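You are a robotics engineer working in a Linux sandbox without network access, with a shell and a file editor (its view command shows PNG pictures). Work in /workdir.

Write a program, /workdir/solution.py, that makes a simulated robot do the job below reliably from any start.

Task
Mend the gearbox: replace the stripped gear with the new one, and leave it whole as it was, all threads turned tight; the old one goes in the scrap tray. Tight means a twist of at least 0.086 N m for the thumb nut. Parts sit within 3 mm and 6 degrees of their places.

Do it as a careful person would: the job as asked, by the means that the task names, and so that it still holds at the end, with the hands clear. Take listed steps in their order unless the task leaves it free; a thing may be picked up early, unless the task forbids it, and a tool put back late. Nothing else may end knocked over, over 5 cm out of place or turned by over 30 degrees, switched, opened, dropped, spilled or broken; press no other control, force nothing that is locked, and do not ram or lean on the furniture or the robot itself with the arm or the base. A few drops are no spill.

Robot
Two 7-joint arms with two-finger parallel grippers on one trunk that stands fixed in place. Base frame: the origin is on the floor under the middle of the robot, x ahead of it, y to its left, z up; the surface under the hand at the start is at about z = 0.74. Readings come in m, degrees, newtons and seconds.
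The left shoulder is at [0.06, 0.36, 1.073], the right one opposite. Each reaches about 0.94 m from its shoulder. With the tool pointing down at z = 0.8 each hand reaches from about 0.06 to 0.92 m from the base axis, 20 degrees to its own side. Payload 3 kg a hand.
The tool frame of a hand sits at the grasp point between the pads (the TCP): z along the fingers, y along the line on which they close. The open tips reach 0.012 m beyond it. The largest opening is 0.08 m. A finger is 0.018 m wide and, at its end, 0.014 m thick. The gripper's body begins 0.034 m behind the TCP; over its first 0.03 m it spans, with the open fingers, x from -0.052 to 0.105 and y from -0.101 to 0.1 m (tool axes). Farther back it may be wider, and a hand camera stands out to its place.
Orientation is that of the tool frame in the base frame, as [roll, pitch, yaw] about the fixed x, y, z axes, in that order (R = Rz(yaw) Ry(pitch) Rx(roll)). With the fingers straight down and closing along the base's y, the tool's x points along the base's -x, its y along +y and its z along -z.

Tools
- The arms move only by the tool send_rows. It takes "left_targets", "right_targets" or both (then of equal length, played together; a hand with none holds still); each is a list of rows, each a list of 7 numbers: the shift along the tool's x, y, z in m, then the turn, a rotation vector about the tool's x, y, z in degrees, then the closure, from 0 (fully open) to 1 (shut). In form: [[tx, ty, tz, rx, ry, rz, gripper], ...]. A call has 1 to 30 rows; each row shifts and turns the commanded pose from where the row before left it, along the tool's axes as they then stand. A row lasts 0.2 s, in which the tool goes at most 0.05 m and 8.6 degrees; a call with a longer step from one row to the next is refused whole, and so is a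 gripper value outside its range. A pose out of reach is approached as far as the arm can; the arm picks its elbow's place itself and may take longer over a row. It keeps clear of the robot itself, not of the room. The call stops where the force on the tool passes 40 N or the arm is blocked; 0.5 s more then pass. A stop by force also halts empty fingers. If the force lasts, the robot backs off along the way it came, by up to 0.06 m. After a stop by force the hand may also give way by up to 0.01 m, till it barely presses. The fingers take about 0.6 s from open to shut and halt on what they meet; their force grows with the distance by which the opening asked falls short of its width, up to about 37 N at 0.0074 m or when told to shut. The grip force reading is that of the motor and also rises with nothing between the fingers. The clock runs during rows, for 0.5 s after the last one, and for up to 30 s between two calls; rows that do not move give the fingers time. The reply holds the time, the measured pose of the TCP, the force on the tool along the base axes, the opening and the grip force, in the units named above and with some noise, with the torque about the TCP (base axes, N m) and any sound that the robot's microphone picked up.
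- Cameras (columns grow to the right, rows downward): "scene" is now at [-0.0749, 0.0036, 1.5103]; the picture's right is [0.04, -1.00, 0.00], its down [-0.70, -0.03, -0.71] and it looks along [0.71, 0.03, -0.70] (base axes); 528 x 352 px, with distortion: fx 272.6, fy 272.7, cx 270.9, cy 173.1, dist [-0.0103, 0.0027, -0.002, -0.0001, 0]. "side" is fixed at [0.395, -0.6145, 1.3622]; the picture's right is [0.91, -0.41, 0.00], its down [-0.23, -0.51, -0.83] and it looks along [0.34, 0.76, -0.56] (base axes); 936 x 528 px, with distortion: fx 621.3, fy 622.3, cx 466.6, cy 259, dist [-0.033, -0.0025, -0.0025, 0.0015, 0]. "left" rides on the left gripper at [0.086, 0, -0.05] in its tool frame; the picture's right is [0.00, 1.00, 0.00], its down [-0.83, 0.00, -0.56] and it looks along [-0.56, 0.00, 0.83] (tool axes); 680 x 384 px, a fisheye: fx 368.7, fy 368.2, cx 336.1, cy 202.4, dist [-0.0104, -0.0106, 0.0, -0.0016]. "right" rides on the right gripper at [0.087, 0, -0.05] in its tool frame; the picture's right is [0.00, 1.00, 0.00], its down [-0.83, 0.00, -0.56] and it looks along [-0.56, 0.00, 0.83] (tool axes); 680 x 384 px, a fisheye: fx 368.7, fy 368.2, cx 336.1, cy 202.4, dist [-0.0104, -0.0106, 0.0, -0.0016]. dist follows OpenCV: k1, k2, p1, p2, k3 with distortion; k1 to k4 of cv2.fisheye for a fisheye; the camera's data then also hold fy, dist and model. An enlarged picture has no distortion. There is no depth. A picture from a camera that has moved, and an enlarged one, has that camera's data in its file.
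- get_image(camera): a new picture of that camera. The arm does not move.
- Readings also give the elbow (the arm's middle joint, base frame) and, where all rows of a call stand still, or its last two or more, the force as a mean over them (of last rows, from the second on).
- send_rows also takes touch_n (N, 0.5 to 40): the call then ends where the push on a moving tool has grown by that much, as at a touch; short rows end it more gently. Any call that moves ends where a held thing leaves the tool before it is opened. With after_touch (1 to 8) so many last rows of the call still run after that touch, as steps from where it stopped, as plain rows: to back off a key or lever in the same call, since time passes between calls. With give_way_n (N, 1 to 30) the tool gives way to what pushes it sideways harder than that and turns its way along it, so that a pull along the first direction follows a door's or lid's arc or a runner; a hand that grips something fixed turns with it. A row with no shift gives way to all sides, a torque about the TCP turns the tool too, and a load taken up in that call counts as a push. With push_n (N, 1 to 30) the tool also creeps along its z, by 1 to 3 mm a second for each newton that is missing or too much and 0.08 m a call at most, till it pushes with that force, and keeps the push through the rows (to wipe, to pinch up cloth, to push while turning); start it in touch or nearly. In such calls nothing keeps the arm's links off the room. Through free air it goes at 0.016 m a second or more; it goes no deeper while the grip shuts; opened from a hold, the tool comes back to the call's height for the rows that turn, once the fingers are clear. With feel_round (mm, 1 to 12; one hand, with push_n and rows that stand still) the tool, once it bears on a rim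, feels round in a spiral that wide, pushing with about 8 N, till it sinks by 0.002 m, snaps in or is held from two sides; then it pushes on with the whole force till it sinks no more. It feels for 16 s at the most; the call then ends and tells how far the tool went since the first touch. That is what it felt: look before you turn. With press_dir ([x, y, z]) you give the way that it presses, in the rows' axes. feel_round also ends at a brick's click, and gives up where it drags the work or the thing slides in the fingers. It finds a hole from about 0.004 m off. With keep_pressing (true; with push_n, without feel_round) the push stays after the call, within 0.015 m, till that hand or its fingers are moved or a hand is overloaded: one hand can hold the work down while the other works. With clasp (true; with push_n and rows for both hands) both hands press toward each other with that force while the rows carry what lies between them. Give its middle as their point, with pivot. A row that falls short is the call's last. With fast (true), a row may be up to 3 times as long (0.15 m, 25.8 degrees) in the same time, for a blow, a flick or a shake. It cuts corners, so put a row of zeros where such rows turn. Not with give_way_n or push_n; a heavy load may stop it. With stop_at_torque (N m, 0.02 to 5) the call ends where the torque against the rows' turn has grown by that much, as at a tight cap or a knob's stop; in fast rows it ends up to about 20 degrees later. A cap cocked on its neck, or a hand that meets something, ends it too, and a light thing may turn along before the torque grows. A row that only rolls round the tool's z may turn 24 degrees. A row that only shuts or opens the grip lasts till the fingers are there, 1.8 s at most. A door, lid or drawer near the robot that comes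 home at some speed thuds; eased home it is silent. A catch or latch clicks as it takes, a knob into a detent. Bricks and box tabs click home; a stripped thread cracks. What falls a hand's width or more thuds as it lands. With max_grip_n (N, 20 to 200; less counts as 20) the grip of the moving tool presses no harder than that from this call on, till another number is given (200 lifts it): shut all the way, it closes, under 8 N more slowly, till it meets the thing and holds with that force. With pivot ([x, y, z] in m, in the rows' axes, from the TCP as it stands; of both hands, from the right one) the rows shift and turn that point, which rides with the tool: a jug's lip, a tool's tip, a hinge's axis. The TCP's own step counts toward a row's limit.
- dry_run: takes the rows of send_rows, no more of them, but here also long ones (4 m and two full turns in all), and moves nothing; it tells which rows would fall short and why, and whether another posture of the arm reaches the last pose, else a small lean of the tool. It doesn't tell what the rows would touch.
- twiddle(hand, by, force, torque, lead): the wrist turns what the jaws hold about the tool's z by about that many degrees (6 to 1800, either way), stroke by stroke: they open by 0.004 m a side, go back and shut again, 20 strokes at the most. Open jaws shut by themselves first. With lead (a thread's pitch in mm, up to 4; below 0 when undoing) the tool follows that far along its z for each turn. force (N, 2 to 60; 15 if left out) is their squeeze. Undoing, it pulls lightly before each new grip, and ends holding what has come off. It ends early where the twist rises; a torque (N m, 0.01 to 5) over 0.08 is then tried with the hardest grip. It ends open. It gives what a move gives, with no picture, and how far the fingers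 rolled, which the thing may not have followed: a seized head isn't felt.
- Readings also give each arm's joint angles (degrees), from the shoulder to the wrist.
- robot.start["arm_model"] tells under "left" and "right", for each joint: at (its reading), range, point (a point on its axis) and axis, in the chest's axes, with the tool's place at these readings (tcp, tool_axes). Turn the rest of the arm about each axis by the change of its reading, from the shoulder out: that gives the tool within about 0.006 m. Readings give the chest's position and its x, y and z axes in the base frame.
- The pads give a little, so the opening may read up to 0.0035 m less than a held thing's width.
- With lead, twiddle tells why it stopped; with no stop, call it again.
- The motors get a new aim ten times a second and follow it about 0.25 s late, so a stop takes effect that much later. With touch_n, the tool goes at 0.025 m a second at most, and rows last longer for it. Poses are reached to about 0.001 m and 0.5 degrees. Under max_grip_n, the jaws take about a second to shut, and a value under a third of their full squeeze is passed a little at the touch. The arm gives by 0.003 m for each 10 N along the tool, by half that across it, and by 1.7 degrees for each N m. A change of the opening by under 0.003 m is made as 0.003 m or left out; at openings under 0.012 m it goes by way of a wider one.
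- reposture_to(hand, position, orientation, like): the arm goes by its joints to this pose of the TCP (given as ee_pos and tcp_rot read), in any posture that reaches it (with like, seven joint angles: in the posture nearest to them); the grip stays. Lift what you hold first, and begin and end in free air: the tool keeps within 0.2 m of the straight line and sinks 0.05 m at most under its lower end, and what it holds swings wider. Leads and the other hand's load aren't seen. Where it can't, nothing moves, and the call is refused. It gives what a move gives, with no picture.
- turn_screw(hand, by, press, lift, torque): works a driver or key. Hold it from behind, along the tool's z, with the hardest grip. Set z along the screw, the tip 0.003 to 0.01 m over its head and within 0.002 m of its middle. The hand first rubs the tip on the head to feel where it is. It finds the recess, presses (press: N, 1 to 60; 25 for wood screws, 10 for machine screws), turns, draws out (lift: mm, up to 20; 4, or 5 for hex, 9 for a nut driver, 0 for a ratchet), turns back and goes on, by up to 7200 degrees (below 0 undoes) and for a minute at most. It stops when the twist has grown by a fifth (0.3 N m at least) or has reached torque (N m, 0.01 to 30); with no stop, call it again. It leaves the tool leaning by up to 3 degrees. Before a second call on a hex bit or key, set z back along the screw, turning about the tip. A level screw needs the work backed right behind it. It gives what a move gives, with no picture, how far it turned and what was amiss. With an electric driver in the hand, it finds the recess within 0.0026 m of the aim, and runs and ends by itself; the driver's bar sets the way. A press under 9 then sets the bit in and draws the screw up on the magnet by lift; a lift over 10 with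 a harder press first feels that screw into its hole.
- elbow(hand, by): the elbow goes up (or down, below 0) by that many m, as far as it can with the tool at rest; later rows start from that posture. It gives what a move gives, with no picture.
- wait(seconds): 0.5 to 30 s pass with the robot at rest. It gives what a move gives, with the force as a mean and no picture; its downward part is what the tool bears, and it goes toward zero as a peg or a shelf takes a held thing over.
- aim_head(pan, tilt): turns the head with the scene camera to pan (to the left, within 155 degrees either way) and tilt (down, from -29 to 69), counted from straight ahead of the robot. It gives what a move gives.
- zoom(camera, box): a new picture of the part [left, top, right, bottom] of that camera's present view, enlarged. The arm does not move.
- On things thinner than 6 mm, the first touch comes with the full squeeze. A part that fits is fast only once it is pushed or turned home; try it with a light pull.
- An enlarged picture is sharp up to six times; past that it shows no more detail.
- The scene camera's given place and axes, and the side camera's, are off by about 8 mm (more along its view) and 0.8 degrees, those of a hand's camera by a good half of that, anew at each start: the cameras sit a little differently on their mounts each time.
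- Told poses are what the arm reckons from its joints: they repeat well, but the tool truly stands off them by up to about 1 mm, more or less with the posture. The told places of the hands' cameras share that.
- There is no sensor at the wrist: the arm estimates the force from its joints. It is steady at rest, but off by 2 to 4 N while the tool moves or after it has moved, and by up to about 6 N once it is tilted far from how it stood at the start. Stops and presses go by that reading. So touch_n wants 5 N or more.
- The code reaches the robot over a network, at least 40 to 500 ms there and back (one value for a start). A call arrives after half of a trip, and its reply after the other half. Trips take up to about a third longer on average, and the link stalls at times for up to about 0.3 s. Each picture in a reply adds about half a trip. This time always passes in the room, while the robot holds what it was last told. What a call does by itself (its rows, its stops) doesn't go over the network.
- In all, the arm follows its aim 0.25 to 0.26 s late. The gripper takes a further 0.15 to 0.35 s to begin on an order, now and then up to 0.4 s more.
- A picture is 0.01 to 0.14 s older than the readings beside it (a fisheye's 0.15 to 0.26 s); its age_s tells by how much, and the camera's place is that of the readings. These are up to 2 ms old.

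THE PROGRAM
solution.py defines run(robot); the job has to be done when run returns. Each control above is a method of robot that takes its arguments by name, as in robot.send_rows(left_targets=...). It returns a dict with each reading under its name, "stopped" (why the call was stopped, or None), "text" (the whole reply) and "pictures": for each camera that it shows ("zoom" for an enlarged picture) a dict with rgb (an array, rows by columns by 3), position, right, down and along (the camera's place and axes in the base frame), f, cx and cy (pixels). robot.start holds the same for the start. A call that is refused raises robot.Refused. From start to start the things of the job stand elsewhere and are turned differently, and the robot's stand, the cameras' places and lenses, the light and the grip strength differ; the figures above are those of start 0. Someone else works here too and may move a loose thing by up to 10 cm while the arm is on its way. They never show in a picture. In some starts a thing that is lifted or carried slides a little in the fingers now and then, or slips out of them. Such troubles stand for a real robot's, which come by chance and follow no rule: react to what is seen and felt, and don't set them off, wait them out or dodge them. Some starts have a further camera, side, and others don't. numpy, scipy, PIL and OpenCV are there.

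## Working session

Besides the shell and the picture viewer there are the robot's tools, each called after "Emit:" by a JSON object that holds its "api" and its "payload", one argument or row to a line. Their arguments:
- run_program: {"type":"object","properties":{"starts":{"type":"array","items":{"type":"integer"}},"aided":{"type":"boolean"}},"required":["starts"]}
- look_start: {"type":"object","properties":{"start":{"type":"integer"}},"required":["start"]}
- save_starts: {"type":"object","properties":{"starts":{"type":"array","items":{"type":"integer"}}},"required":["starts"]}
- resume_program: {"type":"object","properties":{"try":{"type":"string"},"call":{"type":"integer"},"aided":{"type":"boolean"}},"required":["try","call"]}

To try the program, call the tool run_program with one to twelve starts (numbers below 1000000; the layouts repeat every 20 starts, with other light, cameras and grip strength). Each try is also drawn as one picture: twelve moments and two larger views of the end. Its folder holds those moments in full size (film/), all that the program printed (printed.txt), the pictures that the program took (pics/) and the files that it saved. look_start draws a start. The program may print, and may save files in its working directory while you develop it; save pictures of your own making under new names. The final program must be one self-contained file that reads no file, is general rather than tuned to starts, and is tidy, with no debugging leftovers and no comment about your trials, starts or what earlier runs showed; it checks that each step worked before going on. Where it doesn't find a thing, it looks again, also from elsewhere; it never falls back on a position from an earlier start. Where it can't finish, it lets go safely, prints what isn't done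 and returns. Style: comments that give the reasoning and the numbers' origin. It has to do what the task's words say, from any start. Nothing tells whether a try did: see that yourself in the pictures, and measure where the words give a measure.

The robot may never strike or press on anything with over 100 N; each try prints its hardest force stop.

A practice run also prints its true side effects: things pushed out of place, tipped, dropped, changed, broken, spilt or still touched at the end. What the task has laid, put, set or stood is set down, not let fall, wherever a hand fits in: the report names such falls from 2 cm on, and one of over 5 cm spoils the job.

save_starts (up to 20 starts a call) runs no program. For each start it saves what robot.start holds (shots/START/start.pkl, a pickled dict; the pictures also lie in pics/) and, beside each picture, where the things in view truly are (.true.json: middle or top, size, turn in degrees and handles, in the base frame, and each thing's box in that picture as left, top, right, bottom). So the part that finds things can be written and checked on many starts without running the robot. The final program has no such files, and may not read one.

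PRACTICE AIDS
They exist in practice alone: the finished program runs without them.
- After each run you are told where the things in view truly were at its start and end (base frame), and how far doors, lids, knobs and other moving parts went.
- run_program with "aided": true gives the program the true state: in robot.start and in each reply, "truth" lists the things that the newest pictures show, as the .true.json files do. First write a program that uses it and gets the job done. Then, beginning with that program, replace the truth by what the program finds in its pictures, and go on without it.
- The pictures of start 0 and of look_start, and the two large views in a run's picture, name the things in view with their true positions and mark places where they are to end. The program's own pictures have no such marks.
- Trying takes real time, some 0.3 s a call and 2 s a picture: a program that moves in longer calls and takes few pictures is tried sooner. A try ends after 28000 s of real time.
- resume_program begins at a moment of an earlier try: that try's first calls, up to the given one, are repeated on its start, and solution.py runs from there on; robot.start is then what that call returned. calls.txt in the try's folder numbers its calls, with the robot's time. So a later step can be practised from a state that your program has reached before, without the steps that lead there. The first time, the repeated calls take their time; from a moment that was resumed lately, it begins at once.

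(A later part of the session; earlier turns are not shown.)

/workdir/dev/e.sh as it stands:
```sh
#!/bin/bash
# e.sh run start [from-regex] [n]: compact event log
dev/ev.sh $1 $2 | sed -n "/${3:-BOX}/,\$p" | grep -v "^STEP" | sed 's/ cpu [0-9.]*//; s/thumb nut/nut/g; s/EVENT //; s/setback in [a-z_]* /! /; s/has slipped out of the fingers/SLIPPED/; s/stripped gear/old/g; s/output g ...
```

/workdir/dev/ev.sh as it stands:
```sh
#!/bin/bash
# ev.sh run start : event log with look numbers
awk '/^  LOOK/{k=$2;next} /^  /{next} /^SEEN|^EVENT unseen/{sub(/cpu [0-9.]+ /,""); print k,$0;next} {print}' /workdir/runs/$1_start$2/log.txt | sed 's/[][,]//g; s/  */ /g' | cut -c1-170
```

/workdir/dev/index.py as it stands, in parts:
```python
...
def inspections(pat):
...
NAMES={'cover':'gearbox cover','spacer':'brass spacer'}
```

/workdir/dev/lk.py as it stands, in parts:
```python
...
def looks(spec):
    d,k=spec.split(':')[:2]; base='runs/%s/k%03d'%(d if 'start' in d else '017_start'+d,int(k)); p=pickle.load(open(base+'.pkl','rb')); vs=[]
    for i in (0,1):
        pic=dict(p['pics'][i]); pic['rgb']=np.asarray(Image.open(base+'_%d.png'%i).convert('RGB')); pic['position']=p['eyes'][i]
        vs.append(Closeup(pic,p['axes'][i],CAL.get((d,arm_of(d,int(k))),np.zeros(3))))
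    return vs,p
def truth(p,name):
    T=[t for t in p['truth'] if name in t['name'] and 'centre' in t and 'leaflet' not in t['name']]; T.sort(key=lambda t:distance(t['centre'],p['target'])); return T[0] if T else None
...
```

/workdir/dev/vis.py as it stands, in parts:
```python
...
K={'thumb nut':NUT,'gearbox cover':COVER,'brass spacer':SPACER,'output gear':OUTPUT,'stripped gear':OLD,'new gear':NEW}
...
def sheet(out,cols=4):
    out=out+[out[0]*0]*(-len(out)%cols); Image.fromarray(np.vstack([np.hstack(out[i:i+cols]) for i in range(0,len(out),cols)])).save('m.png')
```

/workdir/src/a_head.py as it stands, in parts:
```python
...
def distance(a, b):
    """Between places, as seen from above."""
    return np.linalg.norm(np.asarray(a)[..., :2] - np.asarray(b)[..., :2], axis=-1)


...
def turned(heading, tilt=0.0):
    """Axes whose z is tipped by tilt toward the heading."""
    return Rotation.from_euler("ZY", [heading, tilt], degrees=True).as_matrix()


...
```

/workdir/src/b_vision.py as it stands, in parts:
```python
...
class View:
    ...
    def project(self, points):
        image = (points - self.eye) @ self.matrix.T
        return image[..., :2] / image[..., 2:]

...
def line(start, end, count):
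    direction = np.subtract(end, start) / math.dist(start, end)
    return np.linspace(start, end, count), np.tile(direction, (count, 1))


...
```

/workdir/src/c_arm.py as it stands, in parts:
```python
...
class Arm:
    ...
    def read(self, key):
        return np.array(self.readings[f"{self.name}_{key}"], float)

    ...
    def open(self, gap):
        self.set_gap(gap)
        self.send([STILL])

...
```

```bash
cd /workdir && cat dev/t15.py; echo ---; cat dev/lk.py; echo ---; cat dev/vis.py | head -80
```

```text
# replays Job.recognise on logged looks, other parts taken from the truth
exec(open('dev/lk.py').read().split("if __name__")[0]); exec(open('src/c_arm.py').read()+open('src/d_job.py').read()); from index import *
from multiprocessing import Pool
import types
def replay(it):
    spec,name,seen,xy,floor=it; vs,p=looks(spec); name=NAMES.get(name,name); t=truth(p,name); k=K[name]
    j=Job.__new__(Job); j.table=p['table']; j.box=True; j.arm=types.SimpleNamespace(camera_error=np.zeros(3))
    part=Part(name,k,Pose(np.array([*xy,floor]),turned(90)))
    lost=t if t and not (k is NUT and spec in WRONG) else None
    j.parts=[part]+[Part(q['name'],K[q['name']],Pose(np.array(q['centre']),turned(q['yaw']))) for q in p['truth'] if 'centre' in q and q['name'] in K and q is not lost and q['tilt']==0]
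    t0=time.time(); q=j.recognise(vs,part,np.array(xy),floor); dt=time.time()-t0
    there=lost and distance(t['centre'],xy)<.05
    err=q and t and math.dist(q.middle,t['centre'])
    ok=(q and lost and err<.0035 and (abs(q.tilt-t['tilt'])<12 or k is SPACER)) or (not q and not there)
    return ok,'%s %s fl %.3f %s %.0fs %s'%(spec,name,floor,fmt(q),dt,'TRUE %s y%.0f t%s'%(t['centre'],t['yaw'],t['tilt']) if t else '-'),name,q.score if q and ok else None
WRONG=['019_start25:%d'%k for k in range(25,60)]+['019_start29:%d'%k for k in range(28,60)]
if __name__=='__main__':
    its=[it for pat in sys.argv[1].split(',') for it in inspections(pat) if int(it[0].split(':')[1])>3 and (len(sys.argv)<3 or it[0].split(':')[1] in sys.argv[2:])]
    sc={}
    with Pool(2) as P:
        for ok,txt,name,s in P.imap(replay,its):
            if not ok or len(sys.argv)>2: print('OK ' if ok else 'BAD',txt.replace('[','').replace(']','').replace(',',''),flush=True)
            if s: sc.setdefault(name,[]).append(s)
    print(len(its),{n:(len(v),np.percentile(v,[0,10,50]).round(2).tolist()) for n,v in sc.items()})
---
# usage: lk.py half size cols run_start:kNNN[:name] ...  -> crops round the true part (or target) in both views
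exec(open('dev/vis.py').read())
import re,functools,os
CAL=pickle.load(open('dev/cal.pkl','rb')) if os.path.exists('dev/cal.pkl') else {}
@functools.lru_cache(None)
def _arms(d):
    out={}; a=None
    for l in open('runs/%s/log.txt'%(d if 'start' in d else '017_start'+d)):
        if ' zoom ' in l: a=l.split()[2]
        if l.startswith('  LOOK'): out[int(l.split()[1][1:])]=a
    return out
def arm_of(d,k): return _arms(d)[k]
def looks(spec):
    d,k=spec.split(':')[:2]; base='runs/%s/k%03d'%(d if 'start' in d else '017_start'+d,int(k)); p=pickle.load(open(base+'.pkl','rb')); vs=[]
    for i in (0,1):
        pic=dict(p['pics'][i]); pic['rgb']=np.asarray(Image.open(base+'_%d.png'%i).convert('RGB')); pic['position']=p['eyes'][i]
        vs.append(Closeup(pic,p['axes'][i],CAL.get((d,arm_of(d,int(k))),np.zeros(3))))
    return vs,p
def truth(p,name):
    T=[t for t in p['truth'] if name in t['name'] and 'centre' in t and 'leaflet' not in t['name']]; T.sort(key=lambda t:distance(t['centre'],p['target'])); return T[0] if T else None
def crop(v,c,half,size,label=''):
    im=(255*(v.rgb/255)**0.7).astype(np.uint8); q=v.project(np.array(c)); h=v.focal*half/np.linalg.norm(v.eye-c); s=size/(2*h)
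    im=cv2.warpAffine(im,np.float32([[s,0,size/2-s*q[0]],[0,s,size/2-s*q[1]]]),(size,size),flags=cv2.INTER_CUBIC); cv2.putText(im,label,(3,14),0,.45,(0,255,255)); return im
if __name__=='__main__' and len(sys.argv)>4:
    half,size,cols=float(sys.argv[1]),int(sys.argv[2]),int(sys.argv[3]); out=[]
    for spec in sys.argv[4:]:
        vs,p=looks(spec); t=truth(p,spec.split(':')[2]) if spec.count(':')>1 else None
        out+=[crop(v,t['centre'] if t else p['target'],half,size,spec+(' t%s'%t['tilt'] if t else '')) for v in vs]
    sheet(out,cols)
---
import sys,time,dataclasses; sys.path.insert(0,'dev')
from data import *
exec(open('src/a_head.py').read()+open('src/b_vision.py').read())
K={'thumb nut':NUT,'gearbox cover':COVER,'brass spacer':SPACER,'output gear':OUTPUT,'stripped gear':OLD,'new gear':NEW}
def tilt(p): return math.degrees(math.acos(np.clip(p.axes[2,2],-1,1)))
def fmt(p): return p and p.middle is not None and '%s h%.0f t%.0f s%.2f w%.0f'%((p.middle*1000).round().astype(int).tolist(),p.heading,tilt(p),p.score,p.weight)
def draw(v,k,p,size=440,label=''):
    im=(255*(v.rgb/255)**0.7).astype(np.uint8)
    if p is None or p.middle is None: im=cv2.resize(im,(size,size)); cv2.putText(im,label+' none',(3,14),0,.5,(0,255,255)); return im
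    e=part_edges(k,(v.eye-p.middle)@p.axes); c=v.project(p.middle); h=int(v.focal*(k.radius+0.016)/np.linalg.norm(v.eye-p.middle))
    s=size/(2*h); M=np.float32([[s,0,size/2-s*c[0]],[0,s,size/2-s*c[1]]]); im=cv2.warpAffine(im,M,(size,size))
    for i in range(len(e[0])):
        a=v.agreement(v.sharp,(e[0][i:i+1],e[1][i:i+1]),p.axes,p.middle[None])[0]
        q=M@[*v.project(p.middle+p.axes@e[0][i]),1]; cv2.circle(im,(int(q[0]),int(q[1])),1+(size>350),(0,255,0) if a>.5 else (255,255,0) if a>.1 else (255,0,255),-1)
    cv2.putText(im,'%s %.2f t%d h%d'%(label,p.score,tilt(p),p.heading),(3,14),0,.5,(0,255,255)); return im
def sheet(out,cols=4):
    out=out+[out[0]*0]*(-len(out)%cols); Image.fromarray(np.vstack([np.hstack(out[i:i+cols]) for i in range(0,len(out),cols)])).save('m.png')
```

```bash
cd /workdir && dev/e.sh 020 58 "SLIPPED" 40; echo; dev/e.sh 020 47 "SLIPPED" 40
```

```text
(no output)
```

```bash
cd /workdir && cat dev/ev.sh; ls runs | tail -15; dev/e.sh 020 58 "slipped" 44; echo; dev/e.sh 020 47 "slipped" 40
```

```text
#!/bin/bash
# ev.sh run start : event log with look numbers
awk '/^  LOOK/{k=$2;next} /^  /{next} /^SEEN|^EVENT unseen/{sub(/cpu [0-9.]+ /,""); print k,$0;next} {print}' /workdir/runs/$1_start$2/log.txt | sed 's/[][,]//g; s/  */ /g' | cut -c1-170
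019_start35
019_start38
019_start39
020_start41
020_start45
020_start47
020_start48
020_start49
020_start50
020_start52
020_start53
020_start54
020_start56
020_start57
020_start58
! the nut SLIPPED
k008 nut right 633 33.9 745 h0 t0 s0.90 T 0.633 0.034 0.746 y74 t0
k009 cover right 743 3.1 828 h-90 t0 s0.82 T 0.742 0.004 0.829 y-90 t0
k010 spacer right 743 -17.8 836 h0 t0 s0.87 T 0.742 -0.017 0.837 y-90 t0
k011 spacer right 742 -17.9 836 h0 t0 s0.87 T 0.742 -0.017 0.837 y-90 t0
k012 out right 743 -17.6 823 h0 t0 s0.69 T 0.742 -0.017 0.823 y-90 t0
STRESS slip out out d 0.000
! the out SLIPPED
k013 out right 743 -17.4 822 h0 t0 s0.70 T 0.742 -0.017 0.823 y-90 t0
k014 old left 742 14.2 818 h0 t0 s0.67 T 0.742 0.013 0.819 y-90 t0
k015 old left 630 -137 757 h0 t0 s0.68 T 0.63 -0.139 0.758 y-90 t0
k016 new left 702 193 753 h0 t0 s0.72 T 0.702 0.193 0.754 y137 t0
GRIP new yaw -75 lean 0 at 702 193 769 release 0 room 29.0
FELT new 0.3
k017 out right 512 15.7 748 h0 t0 s0.74 T 0.512 0.016 0.748 y-90 t0
GRIP out yaw 100 lean 0 at 512 16 762 release 0 room 22.0
FELT out 0.2
k018 spacer right 554 -37.8 744 h0 t0 s0.88 T 0.553 -0.037 0.745 y-90 t0
GRIP spacer yaw 93 lean 0 at 554 -38 754 release 0 room 22.2
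STRESS slip spacer in d 0.000
! the spacer SLIPPED
k019 spacer right 728 -19.7 829 h0 t0 s0.84 T 0.728 -0.019 0.827 y-91 t0
GRIP spacer yaw 192 lean 42 at 729 -20 842 play 0.008 release 42 room 4.0
! the fingers missed the spacer
k020 unseen spacer right at 729 -20 0.825 
k021 unseen spacer left at 742 35 0.825 
k023 spacer right 553 55.5 747 h-198 t90 s0.75 T 0.553 0.056 0.746 y-107 t90
GRIP spacer yaw 55 lean 20 at 552 54 757 release 53 room 6.2
DOWN 0.561 -0.3255 0.9507 (53 0.02011284375240577)
k024 spacer right 551 -326 747 h-268 t89 s0.83 T 0.551 -0.327 0.746 y3 t90
GRIP spacer yaw 92 lean 53 at 551 -323 756 release -16 room 29.9
DOWN 0.5429 -0.3269 0.91 (-16 np.float64(0.005267116659950624))
k025 spacer right 550 -326 744 h0 t0 s0.93 T 0.55 -0.327 0.745 y-176 t0
GRIP spacer yaw 64 lean 0 at 550 -327 754 release 0 room 90.8
FELT spacer 0.3
k026 cover right 570 133 756 h-88 t0 s0.95 T 0.57 0.133 0.757 y-88 t0
GRIP cover yaw 92 lean 0 at 571 133 766 play 0.024 release 0 room 11.7
FELT cover 0.2
k027 nut left 592 4.3 745 h0 t0 s0.91 T 0.592 0.004 0.746 y-1 t0
GRIP nut yaw -94 lean 0 at 592 4 754 release 0 room 14.1
! the nut SLIPPED
k028 unseen nut left at 591 4 0.74 T 0.633 0.034 0.746 y74 t0
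k030 nut left 497 104 745 h-180 t180 s0.79 T 0.497 0.104 0.746 y50 t180
GRIP nut yaw 45 lean 0 at 497 105 753 release 53 room 44.6

! the nut SLIPPED
k006 unseen nut right at 442 -110 0.74 T 0.442 -0.049 0.746 y44 t0
k009 unseen nut right at 482 -143 0.74 T 0.442 -0.049 0.746 y44 t0
k010 unseen nut right at 679 -109 0.74 T 0.577 -0.1 0.852 y146 t0
k012 nut right 577 -100 852 h0 t0 s0.87 T 0.577 -0.1 0.852 y146 t0
GRIP nut yaw 42 lean -14 at 577 -101 863 release -14 room 4.3
DOWN 0.461 0.1431 0.9096 (-14 5.228274472879683e-10)
k013 cover right 592 -46.2 829 h-91 t0 s0.78 T 0.592 -0.046 0.829 y-90 t0
STRESS slip cover out d 0.029
! the cover SLIPPED
k015 cover right 478 -90.5 755 h-236 t180 s0.80 T 0.478 -0.09 0.757 y-56 t180
k016 spacer right 592 -67.5 837 h0 t0 s0.81 T 0.592 -0.067 0.837 y-91 t0
k017 spacer right 592 -67.4 837 h0 t0 s0.78 T 0.592 -0.067 0.837 y-91 t0
STRESS slip spacer out d 0.012
! the spacer SLIPPED
k018 unseen spacer right at 448 49 0.74 
k020 spacer right 530 -0.6 747 h-177 t90 s0.75 T 0.53 0.0 0.746 y-86 t90
GRIP spacer yaw 3 lean -28 at 531 -1 757 release 53 room 5.2
DOWN 0.3258 0.1865 0.9105 (53 np.float64(0.009689290075449105))
k021 out right 592 -68.4 823 h0 t0 s0.72 T 0.592 -0.067 0.823 y-90 t0
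k022 old right 592 -37.3 819 h0 t0 s0.64 T 0.592 -0.037 0.819 y-90 t0
k023 old right 635 -208 758 h0 t0 s0.65 T 0.636 -0.208 0.758 y-90 t0
k024 new right 395 8.4 754 h0 t0 s0.68 T 0.395 0.009 0.754 y-170 t0
GRIP new yaw 108 lean 0 at 395 8 769 release 0 room 28.4
STRESS slip new in d 0.000
! the new SLIPPED
k025 unseen new right at 592 -16 0.825 
k026 unseen new right at 592 -76 0.825 
k028 unseen new right at 538 -40 0.74 
k029 new right 412 -122 754 h0 t0 s0.69 
GRIP new yaw 94 lean 0 at 413 -122 769 release 0 room 12.7
FELT new -0.1
k030 out right 453 66.2 748 h0 t0 s0.79 
GRIP out yaw 107 lean 0 at 454 66 762 release 0 room 39.7
STRESS slip out in d 0.022
! the out SLIPPED
k031 unseen out right at 592 -76 0.825 T 0.463 -0.005 0.748 y-160 t0
k032 unseen out right at 592 -16 0.825 T 0.463 -0.005 0.748 y-160 t0
k034 unseen out right at 640 -31 0.74 
k035 unseen out right at 631 -83 0.74 T 0.463 -0.005 0.748 y-160 t0
```

```bash
cd /workdir && dev/e.sh 020 58 "k030" 14; echo; dev/e.sh 020 47 "k036" 30; echo; dev/e.sh 020 52 "slipped" 30
```

```text
k030 nut left 497 104 745 h-180 t180 s0.79 T 0.497 0.104 0.746 y50 t180
GRIP nut yaw 45 lean 0 at 497 105 753 release 53 room 44.6
DOWN 0.542 0.1366 0.9357 (53 0.031749999999999994)
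k031 nut left 552 132 745 h-180 t180 s0.85 T 0.552 0.132 0.746 y155 t180
GRIP nut yaw -10 lean 0 at 553 133 753 release 53 room 67.9
DOWN 0.5433 0.1365 0.9367 (53 0.03174999999999999)
k032 nut left 553 132 745 h-180 t180 s0.86 T 0.553 0.131 0.746 y-24 t180
GRIP nut yaw -10 lean 0 at 553 132 753 release 53 room 67.3
DOWN 0.543 0.1366 0.9362 (53 0.03174999999999999)
k033 nut left 556 131 745 h-180 t180 s0.84 T 0.556 0.13 0.746 y154 t180
GRIP nut yaw -10 lean 0 at 556 131 753 release 53 room 64.2
DOWN 0.5423 0.1372 0.9346 (53 0.03174999999999999)
k034 nut left 553 133 745 h-180 t180 s0.86 T 0.553 0.133 0.746 y-37 t180
GRIP nut yaw -180 lean 0 at 554 133 753 release 53 room 51.3

k036 unseen out right at 787 -98 0.74 
k037 unseen out right at 266 94 0.74 
k039 unseen out right at 660 -172 0.74 
k040 unseen out right at 780 -52 0.74 
k042 out right 463 -5.0 748 h0 t0 s0.77 T 0.463 -0.005 0.748 y-160 t0
GRIP out yaw 116 lean 0 at 463 -5 762 release 0 room 7.3
FELT out -0.1
k043 spacer right 327 191 745 h0 t0 s0.93 T 0.327 0.192 0.745 y-160 t0
GRIP spacer yaw 124 lean 0 at 327 191 754 release 0 room 62.0
FELT spacer 0.0
k044 cover right 474 -93.0 755 h-233 t180 s0.79 T 0.474 -0.092 0.757 y-52 t180
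GRIP cover yaw 127 lean 30 at 475 -93 765 play 0.024 release -28 room 6.0
DOWN 0.3269 0.1882 0.9107 (-28 0.03050000021344342)
k046 cover right 347 230 753 h64 t180 s0.88 T 0.346 0.23 0.757 y-116 t180
GRIP cover yaw 244 lean -28 at 348 230 763 play 0.024 release 65 room 11.7
DOWN 0.3321 0.1979 0.9648 (65 0.02175)
k048 cover right 361 258 755 h-115 t180 s0.86 T 0.361 0.259 0.757 y-114 t180
GRIP cover yaw 65 lean -28 at 361 259 764 play 0.024 release 65 room 11.7
DOWN 0.3288 0.1883 0.9993 (65 0.021749999786556583)
k050 cover right 374 288 755 h-116 t180 s0.88 T 0.373 0.288 0.757 y65 t180
GRIP cover yaw 64 lean -28 at 374 288 764 play 0.024 release 65 room 11.7
DOWN 0.3333 0.1977 0.9672 (65 0.021749999999999995)
k052 cover right 363 259 755 h-116 t180 s0.88 T 0.362 0.259 0.757 y-115 t180
GRIP cover yaw 64 lean -28 at 363 259 764 play 0.024 release 65 room 11.7
DOWN 0.3334 0.1972 0.9692 (65 0.021749999786556583)
k054 cover right 365 261 755 h-116 t180 s0.89 T 0.364 0.261 0.757 y64 t180
GRIP cover yaw 64 lean -28 at 365 261 764 play 0.024 release 65 room 11.7
DOWN 0.332 0.1976 0.9639 (65 0.021749999999999995)
k056 cover right 364 259 755 h-118 t180 s0.87 T 0.363 0.26 0.757 y-117 t180
GRIP cover yaw 62 lean -28 at 365 260 764 play 0.024 release 65 room 11.7

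! the nut SLIPPED
k010 nut right 641 -98.6 857 h0 t0 s0.88 T 0.642 -0.099 0.857 y156 t0
k011 cover right 641 -45.8 829 h-89 t0 s0.82 T 0.642 -0.046 0.829 y-90 t0
k012 spacer right 641 -66.4 837 h0 t0 s0.84 T 0.642 -0.067 0.837 y-90 t0
k013 spacer right 641 -66.5 837 h0 t0 s0.80 T 0.642 -0.067 0.837 y-90 t0
k014 out right 641 -66.4 824 h0 t0 s0.68 T 0.642 -0.067 0.823 y-90 t0
k015 old right 641 -36.5 819 h0 t0 s0.67 T 0.642 -0.037 0.819 y-90 t0
STRESS slip old out d 0.000
! the old SLIPPED
k017 old right 641 -36.4 820 h0 t0 s0.66 T 0.642 -0.037 0.819 y-91 t0
k018 old right 697 -220 758 h0 t0 s0.67 T 0.698 -0.221 0.758 y-89 t0
k019 new right 464 -107 754 h0 t0 s0.74 T 0.466 -0.108 0.754 y53 t0
GRIP new yaw 92 lean 0 at 465 -108 770 release 0 room 37.9
FELT new 0.2
k020 out right 547 -216 749 h0 t0 s0.83 T 0.548 -0.216 0.748 y-90 t0
GRIP out yaw 76 lean 0 at 547 -216 762 release 0 room 34.0
STRESS slip out in d 0.001
! the out SLIPPED
k022 out right 622 -67.8 817 h-0 t147 s0.78 T 0.623 -0.068 0.817 y127 t144
GRIP out yaw 180 lean 42 at 612 -68 822 release 56 room -0.0
DOWN 0.4135 0.1218 0.9398 (56 0.033129803832771226)
k023 out right 423 136 751 h-122 t148 s0.78 T 0.424 0.136 0.751 y-178 t145
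GRIP out yaw 52 lean -28 at 425 138 757 release 59 room 25.1
DOWN 0.4146 0.1295 0.9508 (59 0.015185240767620518)
k025 out right 393 102 749 h0 t0 s0.82 T 0.393 0.102 0.748 y-81 t0
GRIP out yaw 114 lean 0 at 393 103 762 release 0 room 60.0
FELT out 0.5
k026 spacer right 503 -160 745 h0 t0 s0.93 T 0.505 -0.16 0.745 y-90 t0
GRIP spacer yaw 84 lean 0 at 504 -160 755 release 0 room 33.3
FELT spacer 0.2
```

```bash
cd /workdir && dev/e.sh 020 52 "k027" 16; echo; dev/e.sh 020 41 "slipped" 60 | grep -v "^FELT" | tail -n 32; echo; dev/e.sh 020 57 "slipped" 70 | grep -n "nut" | tail -n 22
```

```text
k027 cover right 590 152 757 h-90 t0 s0.95 T 0.591 0.152 0.757 y-90 t0
GRIP cover yaw 90 lean 0 at 591 153 767 play 0.024 release 0 room 11.7
STRESS slip cover in d 0.023
! the cover SLIPPED
k029 cover right 624 -30.9 836 h-94 t29 s0.91 T 0.625 -0.032 0.836 y-94 t29
GRIP cover yaw 86 lean 42 at 628 17 846 play 0.024 release 42 room 6.6
! the fingers missed the cover
k030 cover right 624 -31.6 836 h-94 t29 s0.93 T 0.625 -0.032 0.836 y-94 t29
GRIP cover yaw 86 lean 20 at 626 -7 846 play 0.024 release 20 room 5.7
! the fingers missed the cover
k031 cover right 624 -32.0 836 h-94 t29 s0.93 T 0.625 -0.032 0.836 y-94 t29
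GRIP cover yaw 86 lean 20 at 625 -32 845 play 0.024 release 20 room 5.6
! the fingers missed the cover
k032 cover right 624 -32.0 836 h-94 t29 s0.93 T 0.625 -0.032 0.836 y-94 t29
GRIP cover yaw 86 lean -28 at 622 -80 845 play 0.024 release -28 room 5.7
! the fingers missed the cover

GRIP nut yaw 181 lean 53 at 538 -56 756 release -28 room 3.6
! the fingers missed the nut
k008 nut right 566 -52.2 745 h0 t178 s0.89 T 0.564 -0.053 0.752 y82 t180
GRIP nut yaw 166 lean 53 at 561 -51 755 slant 1 release -28 room -0.6
! the fingers missed the nut
k009 nut right 565 -52.4 745 h0 t177 s0.88 T 0.564 -0.053 0.752 y82 t180
GRIP nut yaw 166 lean 53 at 544 -47 755 slant 1 release -28 room 0.0
! the fingers missed the nut
k010 nut right 565 -52.2 747 h-181 t176 s0.88 T 0.564 -0.053 0.752 y82 t180
GRIP nut yaw 136 lean 42 at 554 -41 757 slant 1 release -28 room -2.1
! the fingers missed the nut
k011 nut right 566 -53.1 747 h0 t178 s0.87 T 0.564 -0.054 0.752 y82 t180
GRIP nut yaw 196 lean 53 at 553 -57 756 slant 1 release -28 room -1.7
! the fingers missed the nut
k012 nut right 566 -53.3 746 h-180 t177 s0.89 T 0.564 -0.054 0.752 y82 t180
GRIP nut yaw 166 lean 53 at 561 -52 756 slant 1 release -28 room -1.2
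! the fingers missed the nut
k013 nut right 566 -53.2 746 h-180 t177 s0.87 T 0.564 -0.054 0.752 y82 t180
GRIP nut yaw 106 lean 53 at 560 -32 756 slant 1 release -28 room -0.8
! the fingers missed the nut
k014 nut right 566 -52.8 745 h-180 t178 s0.87 T 0.564 -0.054 0.752 y82 t180
GRIP nut yaw 166 lean 53 at 545 -47 755 slant 1 release -28 room -0.4
! the fingers missed the nut
k015 nut right 566 -53.0 745 h-180 t177 s0.89 T 0.564 -0.054 0.752 y82 t180
GRIP nut yaw 136 lean 53 at 551 -38 755 slant 1 release -28 room 0.1
! the fingers missed the nut
k016 nut right 567 -53.3 744 h-180 t177 s0.89 T 0.564 -0.054 0.752 y82 t180
GRIP nut yaw 196 lean 53 at 554 -57 754 slant 1 release -28 room 0.6
! the fingers missed the nut
k017 nut right 567 -53.0 744 h-180 t177 s0.88 T 0.564 -0.054 0.752 y82 t180
GRIP nut yaw 136 lean 53 at 563 -49 754 slant 1 release -28 room -2.4
! the fingers missed the nut

27:k023 unseen nut left at 641 86 0.825 T 0.603 0.096 0.752 y-3 t0
28:k024 unseen nut left at 641 26 0.825 T 0.603 0.096 0.752 y-3 t0
29:k026 nut left 604 97.3 746 h-0 t2 s0.92 T 0.603 0.096 0.752 y-3 t0
30:GRIP nut yaw -176 lean 53 at 604 97 757 slant 1 release 50 room -2.5
31:! the fingers missed the nut
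32:k027 nut left 604 97.6 745 h-0 t3 s0.92 T 0.603 0.096 0.752 y-3 t0
33:GRIP nut yaw -203 lean 42 at 604 98 757 slant 1 release 38 room -2.3
34:! the fingers missed the nut
35:k028 nut left 604 97.7 745 h-0 t3 s0.92 T 0.603 0.096 0.752 y-3 t0
36:GRIP nut yaw -176 lean 53 at 604 98 756 slant 1 release 50 room -2.0
37:! the fingers missed the nut
38:k029 nut left 604 97.5 746 h0 t2 s0.92 T 0.603 0.096 0.752 y-3 t0
39:GRIP nut yaw -206 lean 42 at 604 98 758 slant 1 release 41 room -2.7
40:! the fingers missed the nut
41:k030 nut left 604 98.0 746 h-0 t2 s0.92 T 0.603 0.096 0.752 y-3 t0
42:GRIP nut yaw -176 lean 53 at 604 98 758 slant 1 release 50 room -3.0
44:k031 nut left 454 -19.0 746 h0 t0 s0.92 T 0.454 -0.021 0.746 y-46 t0
45:GRIP nut yaw -104 lean 0 at 454 -19 755 release 0 room 46.2
46:FELT nut 0.0
47:k032 nut left 489 117 746 h0 t0 s0.92 T 0.49 0.115 0.746 y0 t0
48:GRIP nut yaw -89 lean 0 at 489 117 755 release 0 room 23.8
49:FELT nut -0.2
```

```bash
cd /workdir && python dev/lk.py 0.07 330 4 020_start52:29:cover 020_start41:8:nut 020_start57:26:nut 020_start45:20; grep -n "k029" -A22 runs/020_start52/log.txt | cut -c1-210 | head -24
```

```text
416:  LOOK k029
417-SEEN cover right at [625. -31.] 0.808 [624.7, -30.9, 836.9] h-94 t29 s0.91 cpu 2.1 TRUE [0.625, -0.032, 0.836] y-94 tilt 29
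418-SEEN cover right at [641. -16.] 0.826 [624.7, -30.9, 836.9] h-94 t29 s0.91 cpu 4.6 TRUE [0.625, -0.032, 0.836] y-94 tilt 29
419-GRIP cover yaw 86 lean 42 at [628.  17. 846.] play 0.024 slant 0 release 42 room 6.6 cpu 0.4
420-  #327 send r 11  t 836.8 [0.628, 0.0173, 0.9114] [-179.7, -41.8, -94.2] F [-0.1, -1.3, -0.5] op 0.079 J [18, 69, 55, 51, -71, 116, -30]  
421-  #328 send r 4 {'touch_n': 12} t 838.2 [0.6278, 0.0177, 0.8966] [-179.7, -41.9, -93.9] F [-0.3, -1.0, 0.5] op 0.079 J [18, 70, 54, 52, -71, 114, -29]  
422-  #329 send r 13 {'touch_n': 6} t 841.5 [0.6284, 0.0172, 0.8468] [-179.7, -41.9, -93.9] F [-0.7, -0.8, 0.3] op 0.079 J [18, 75, 54, 51, -74, 112, -28]  
423-  #330 send r 1 {'max_grip_n': 30} t 843.2 [0.6283, 0.0173, 0.8467] [-179.7, -41.9, -93.9] F [-0.6, -0.7, 0.1] op 0.0632 J [18, 75, 54, 51, -74, 112, -28]  
424-  #331 send r 1  t 844.4 [0.6283, 0.0173, 0.8466] [-179.7, -41.9, -93.9] F [-0.6, -0.6, 0.1] op 0.079 J [18, 75, 54, 51, -74, 112, -28]  
425-  #332 send r 2  t 845.6 [0.6276, 0.0173, 0.8964] [-179.8, -41.9, -93.8] F [-0.5, -0.6, -0.2] op 0.079 J [18, 70, 55, 52, -72, 115, -29]  
426-EVENT setback in put_on the fingers missed the cover
427-  #334 send r 1  t 849.3 [0.6277, 0.0171, 0.8968] [-179.7, -41.9, -93.9] F [0.2, -0.9, -0.4] op 0.079 J [18, 70, 55, 52, -72, 115, -29]  
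428-  #335 send r 1  t 850.2 [0.6274, 0.0179, 0.9112] [-179.7, -41.9, -93.9] F [-0.5, -0.5, -1.7] op 0.079 J [19, 69, 55, 51, -71, 116, -30]  
429-STEP put_on cover t 850.2 call 335
430-  #336 send r 11  t 853.0 [0.6238, -0.0295, 1.0025] [-179.6, -0.1, -14.6] F [-1.8, -0.4, -1.7] op 0.079 J [-29, 64, 87, 95, -64, 84, -101]  
431-  #337 send r 1  t 853.9 [0.6242, -0.0309, 1.0023] [-179.7, -0.2, -14.9] F [-0.6, 0.4, -1.5] op 0.079 J [-29, 64, 87, 95, -64, 84, -101]  
432-  #338 zoom right [145, 0, 529, 384]
433-  #339 send r 9  t 856.7 [0.6244, -0.0312, 1.0019] [179.8, 0.2, 164.9] F [-1.3, 0.4, -2.4] op 0.079 J [-24, 44, 69, 97, -44, 70, 71]  
434-  #340 zoom right [143, 0, 527, 384]
435-  LOOK k030
436-SEEN cover right at [625. -31.] 0.808 [624.8, -31.6, 836.6] h-94 t29 s0.93 cpu 2.2 TRUE [0.625, -0.032, 0.836] y-94 tilt 29
437-GRIP cover yaw 86 lean 20 at [626.  -7. 846.] play 0.024 slant 0 release 20 room 5.7 cpu 0.4
438-  #341 send r 13  t 862.7 [0.6269, -0.0068, 0.9111] [-179.8, -20.1, -93.7] F [-0.5, -2.2, -0.8] op 0.079 J [-6, 60, 65, 81, -63, 92, -22]  
```

View /workdir/m.png

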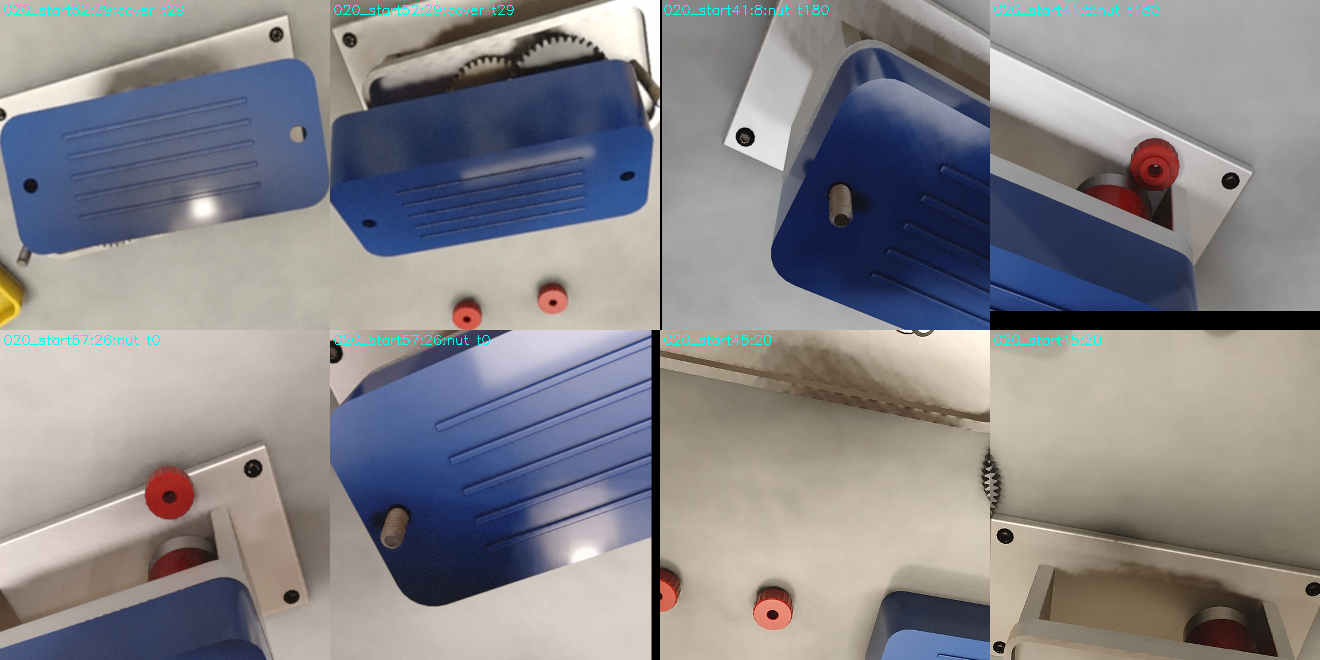

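```bash
cd /workdir && cat dev/index.py | head -30; cat > dev/t17.py <<'EOF'
exec(open('dev/lk.py').read().split("if __name__")[0]); from index import *
import glob
from multiprocessing import Pool
def one(it):
    spec,name,seen,xy,floor=it; name=NAMES.get(name,name)
    if name not in('new gear','output gear'): return []
    vs,p=looks(spec); t=truth(p,name)
    if not t or distance(t['centre'],xy)>.05: return []
    k=K[name]; out=[]
    for v in vs:
        c=np.array(t['centre']); q=v.project(c); r=v.focal*.014/np.linalg.norm(v.eye-c)
        yy,xx=np.mgrid[:v.rgb.shape[0],:v.rgb.shape[1]]; d=np.hypot(xx-q[0],yy-q[1]); L=(v.rgb/v.grey).mean(2)
        if (d<r).sum()<50: continue
        out.append((name,spec,t['tilt'],c[2]>.79,*np.percentile(L[d<r],[25,50,75]).round(2)))
    return out
if __name__=='__main__':
    its=[it for pat in ('019_start*','020_start*','017_start*') for it in inspections(pat)]
    with Pool(2) as P: R=[r for o in P.map(one,its) for r in o]
    for n in('new gear','output gear'):
        for hi in(False,True):
            v=[r for r in R if r[0]==n and r[3]==hi]
            if v:
                print(n,hi,len(v),np.percentile([r[5] for r in v],[0,2,10,50,90,98,100]).round(2))
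                v.sort(key=lambda r:r[5]*(1 if n=='new gear' else -1)); print('   ',[(r[1],r[2],float(r[5])) for r in v[:5]])
EOF
timeout 550 python dev/t17.py
```

```text
# builds a list of all logged inspections: (spec, part name, seen?, xy, floor)
import glob,re
def inspections(pat):
    out=[]
    for f in sorted(glob.glob('/workdir/runs/%s/log.txt'%pat)):
        k=None; done=set()
        for l in open(f):
            if l.startswith('  LOOK'): k=int(l.split()[1][1:])
            m=re.match(r'(SEEN|EVENT unseen) (.*?) (left|right) at \[\s*(\S+)\s+(\S+)\s*\] (\S+)',l)
            if m and k not in done:
                done.add(k); out.append(('%s:%d'%(f.split('/')[-2],k),m.group(2),m.group(1)=='SEEN',[float(m.group(4))/1000,float(m.group(5))/1000],float(m.group(6))))
    return out
NAMES={'cover':'gearbox cover','spacer':'brass spacer'}
new gear False 84 [0.3  0.53 0.81 1.19 1.41 1.46 1.46]
    [('017_start10:32', 124, 0.3), ('017_start10:32', 124, 0.44), ('020_start56:24', 124, 0.58), ('020_start45:40', 0, 0.75), ('020_start52:19', 0, 0.77)]
output gear False 110 [0.08 0.11 0.21 0.52 0.97 1.04 1.11]
    [('017_start8:16', 0, 1.11), ('019_start35:21', 0, 1.06), ('020_start56:29', 0, 1.04), ('020_start57:17', 0, 1.04), ('019_start22:13', 0, 1.02)]
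output gear True 72 [0.22 0.23 0.29 0.66 0.84 0.88 0.89]
    [('017_start15:15', 0, 0.89), ('020_start53:11', 0, 0.88), ('019_start20:9', 0, 0.87), ('017_start10:22', 0, 0.87), ('019_start31:14', 0, 0.85)]
```

```bash
cd /workdir && dev/e.sh 020 45 "slip out" 36; cat dev/t16.py
```

```text
STRESS slip out out d 0.020
! the out SLIPPED
k013 unseen out left at 502 227 0.74 
k015 out left 663 61.4 748 h-0 t8 s0.69 
GRIP out yaw -11 lean 20 at 662 62 765 release 29 room 10.5
DOWN 0.3515 -0.2393 0.9103 (29 0.0006134978258112463)
k016 old left 593 64.3 819 h0 t0 s0.67 T 0.592 0.063 0.819 y-91 t0
k017 old left 622 -105 758 h0 t0 s0.68 T 0.622 -0.106 0.758 y-90 t0
k018 unseen new left at 551 47 0.74 T 0.349 -0.237 0.754 y-122 t0
k020 unseen new left at 517 43 0.74 T 0.349 -0.237 0.754 y-122 t0
k021 unseen new left at 351 -239 0.74 T 0.349 -0.237 0.754 y-122 t0
k022 unseen new left at 593 25 0.825 T 0.349 -0.237 0.754 y-122 t0
k023 unseen new left at 592 85 0.825 T 0.349 -0.237 0.754 y-122 t0
k024 unseen new left at 643 55 0.74 T 0.349 -0.237 0.754 y-122 t0
k025 unseen new left at 642 145 0.74 T 0.349 -0.237 0.754 y-122 t0
k026 new left 537 -48.4 743 h0 t0 s0.62 T 0.349 -0.237 0.754 y-122 t0
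GRIP new yaw -176 lean 0 at 538 -48 759 release 0 room 9.0
FELT new -10.9
k027 new left 592 63.3 813 h0 t10 s0.58 T 0.349 -0.237 0.754 y-122 t0
GRIP new yaw -89 lean -14 at 595 64 830 release -10 room 4.3
DOWN 0.5431 0.2735 0.9101 (-10 0.002406422451016828)
k028 new left 543 273 743 h0 t0 s0.63 T 0.349 -0.237 0.754 y-122 t0
GRIP new yaw -70 lean 0 at 543 273 758 release 0 room 42.9
FELT new -10.8
k029 new left 592 63.5 814 h0 t11 s0.58 T 0.349 -0.237 0.754 y-122 t0
GRIP new yaw -89 lean -28 at 595 64 832 release -25 room 5.1
DOWN 0.5423 0.273 0.9102 (-25 0.002544545293641789)
k030 new left 543 273 743 h0 t0 s0.63 T 0.349 -0.237 0.754 y-122 t0
GRIP new yaw -70 lean 0 at 544 273 758 release 0 room 42.7
FELT new -11.2
k031 new left 593 63.0 806 h0 t0 s0.57 T 0.349 -0.237 0.754 y-122 t0
! the new SLIPPED
k033 unseen new left at 593 64 0.797 T 0.349 -0.237 0.754 y-122 t0
k033 unseen new left at 592 85 0.825 T 0.349 -0.237 0.754 y-122 t0
k035 unseen new left at 594 64 0.793 T 0.349 -0.237 0.754 y-122 t0
k035 unseen new left at 593 25 0.825 T 0.349 -0.237 0.754 y-122 t0
exec(open('dev/lk.py').read().split("if __name__")[0])
out=[]
for spec in('019_start33:23','019_start33:27'):
    vs,p=looks(spec); t=truth(p,'gearbox cover'); xy=p['target']
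    for v in vs:
        q=fit_standing(v,COVER,xy,.7407,[]); print(spec,fmt(q),'mm',round(v.mm,2),'grain',np.median(np.abs(v.sharp[...,:2])).round(3)); out.append(draw(v,COVER,q,330))
        r=refine([v],COVER,Pose(np.array(t['centre']),turned(90)),False); print('  from truth',fmt(r)); out.append(draw(v,COVER,r,330))
    print([fmt(q) for q in silhouettes(vs,raised(xy,.745))[:3]], fmt(fit_tumbled(vs,COVER,xy,[.74,.745],[])))
sheet(out,4)
```

```bash
cd /workdir && cat > dev/t18.py <<'EOF'
exec(open('dev/lk.py').read().split("if __name__")[0])
out=[]
for spec,i in(('020_start57:26',0),('020_start41:8',1),('020_start45:20',1)):
    vs,p=looks(spec); v=vs[i]; L=[l for l in open('runs/%s/log.txt'%spec.split(':')[0]) if l.startswith('BOX')][0]
    c=np.array(eval(L[4:L.index(']')+1]))/1000; c[2]=p['table']; A=turned(90)
    im=(255*(v.rgb/255)**0.6).astype(np.uint8).copy()
    for (l,w,lo,hi),col in zip(((0.075,0.04,0,0.006),(0.054,0.012,0.006,0.06),(0.062,0.028,0.06,.072)),((0,255,0),(255,255,0),(0,255,255))):
        P=np.array([c+A@[a*l,b*w,z] for a in(-1,1) for b in(-1,1) for z in(lo,hi)]); q=v.project(P).astype(int)
        for a in range(8):
            for b in(1,2,4):
                if not a&b: cv2.line(im,tuple(q[a].tolist()),tuple(q[a|b].tolist()),col,1)
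    out.append(cv2.resize(im,(500,500)))
sheet(out,3)
EOF
python dev/t18.py
```

```text
(no output)
```

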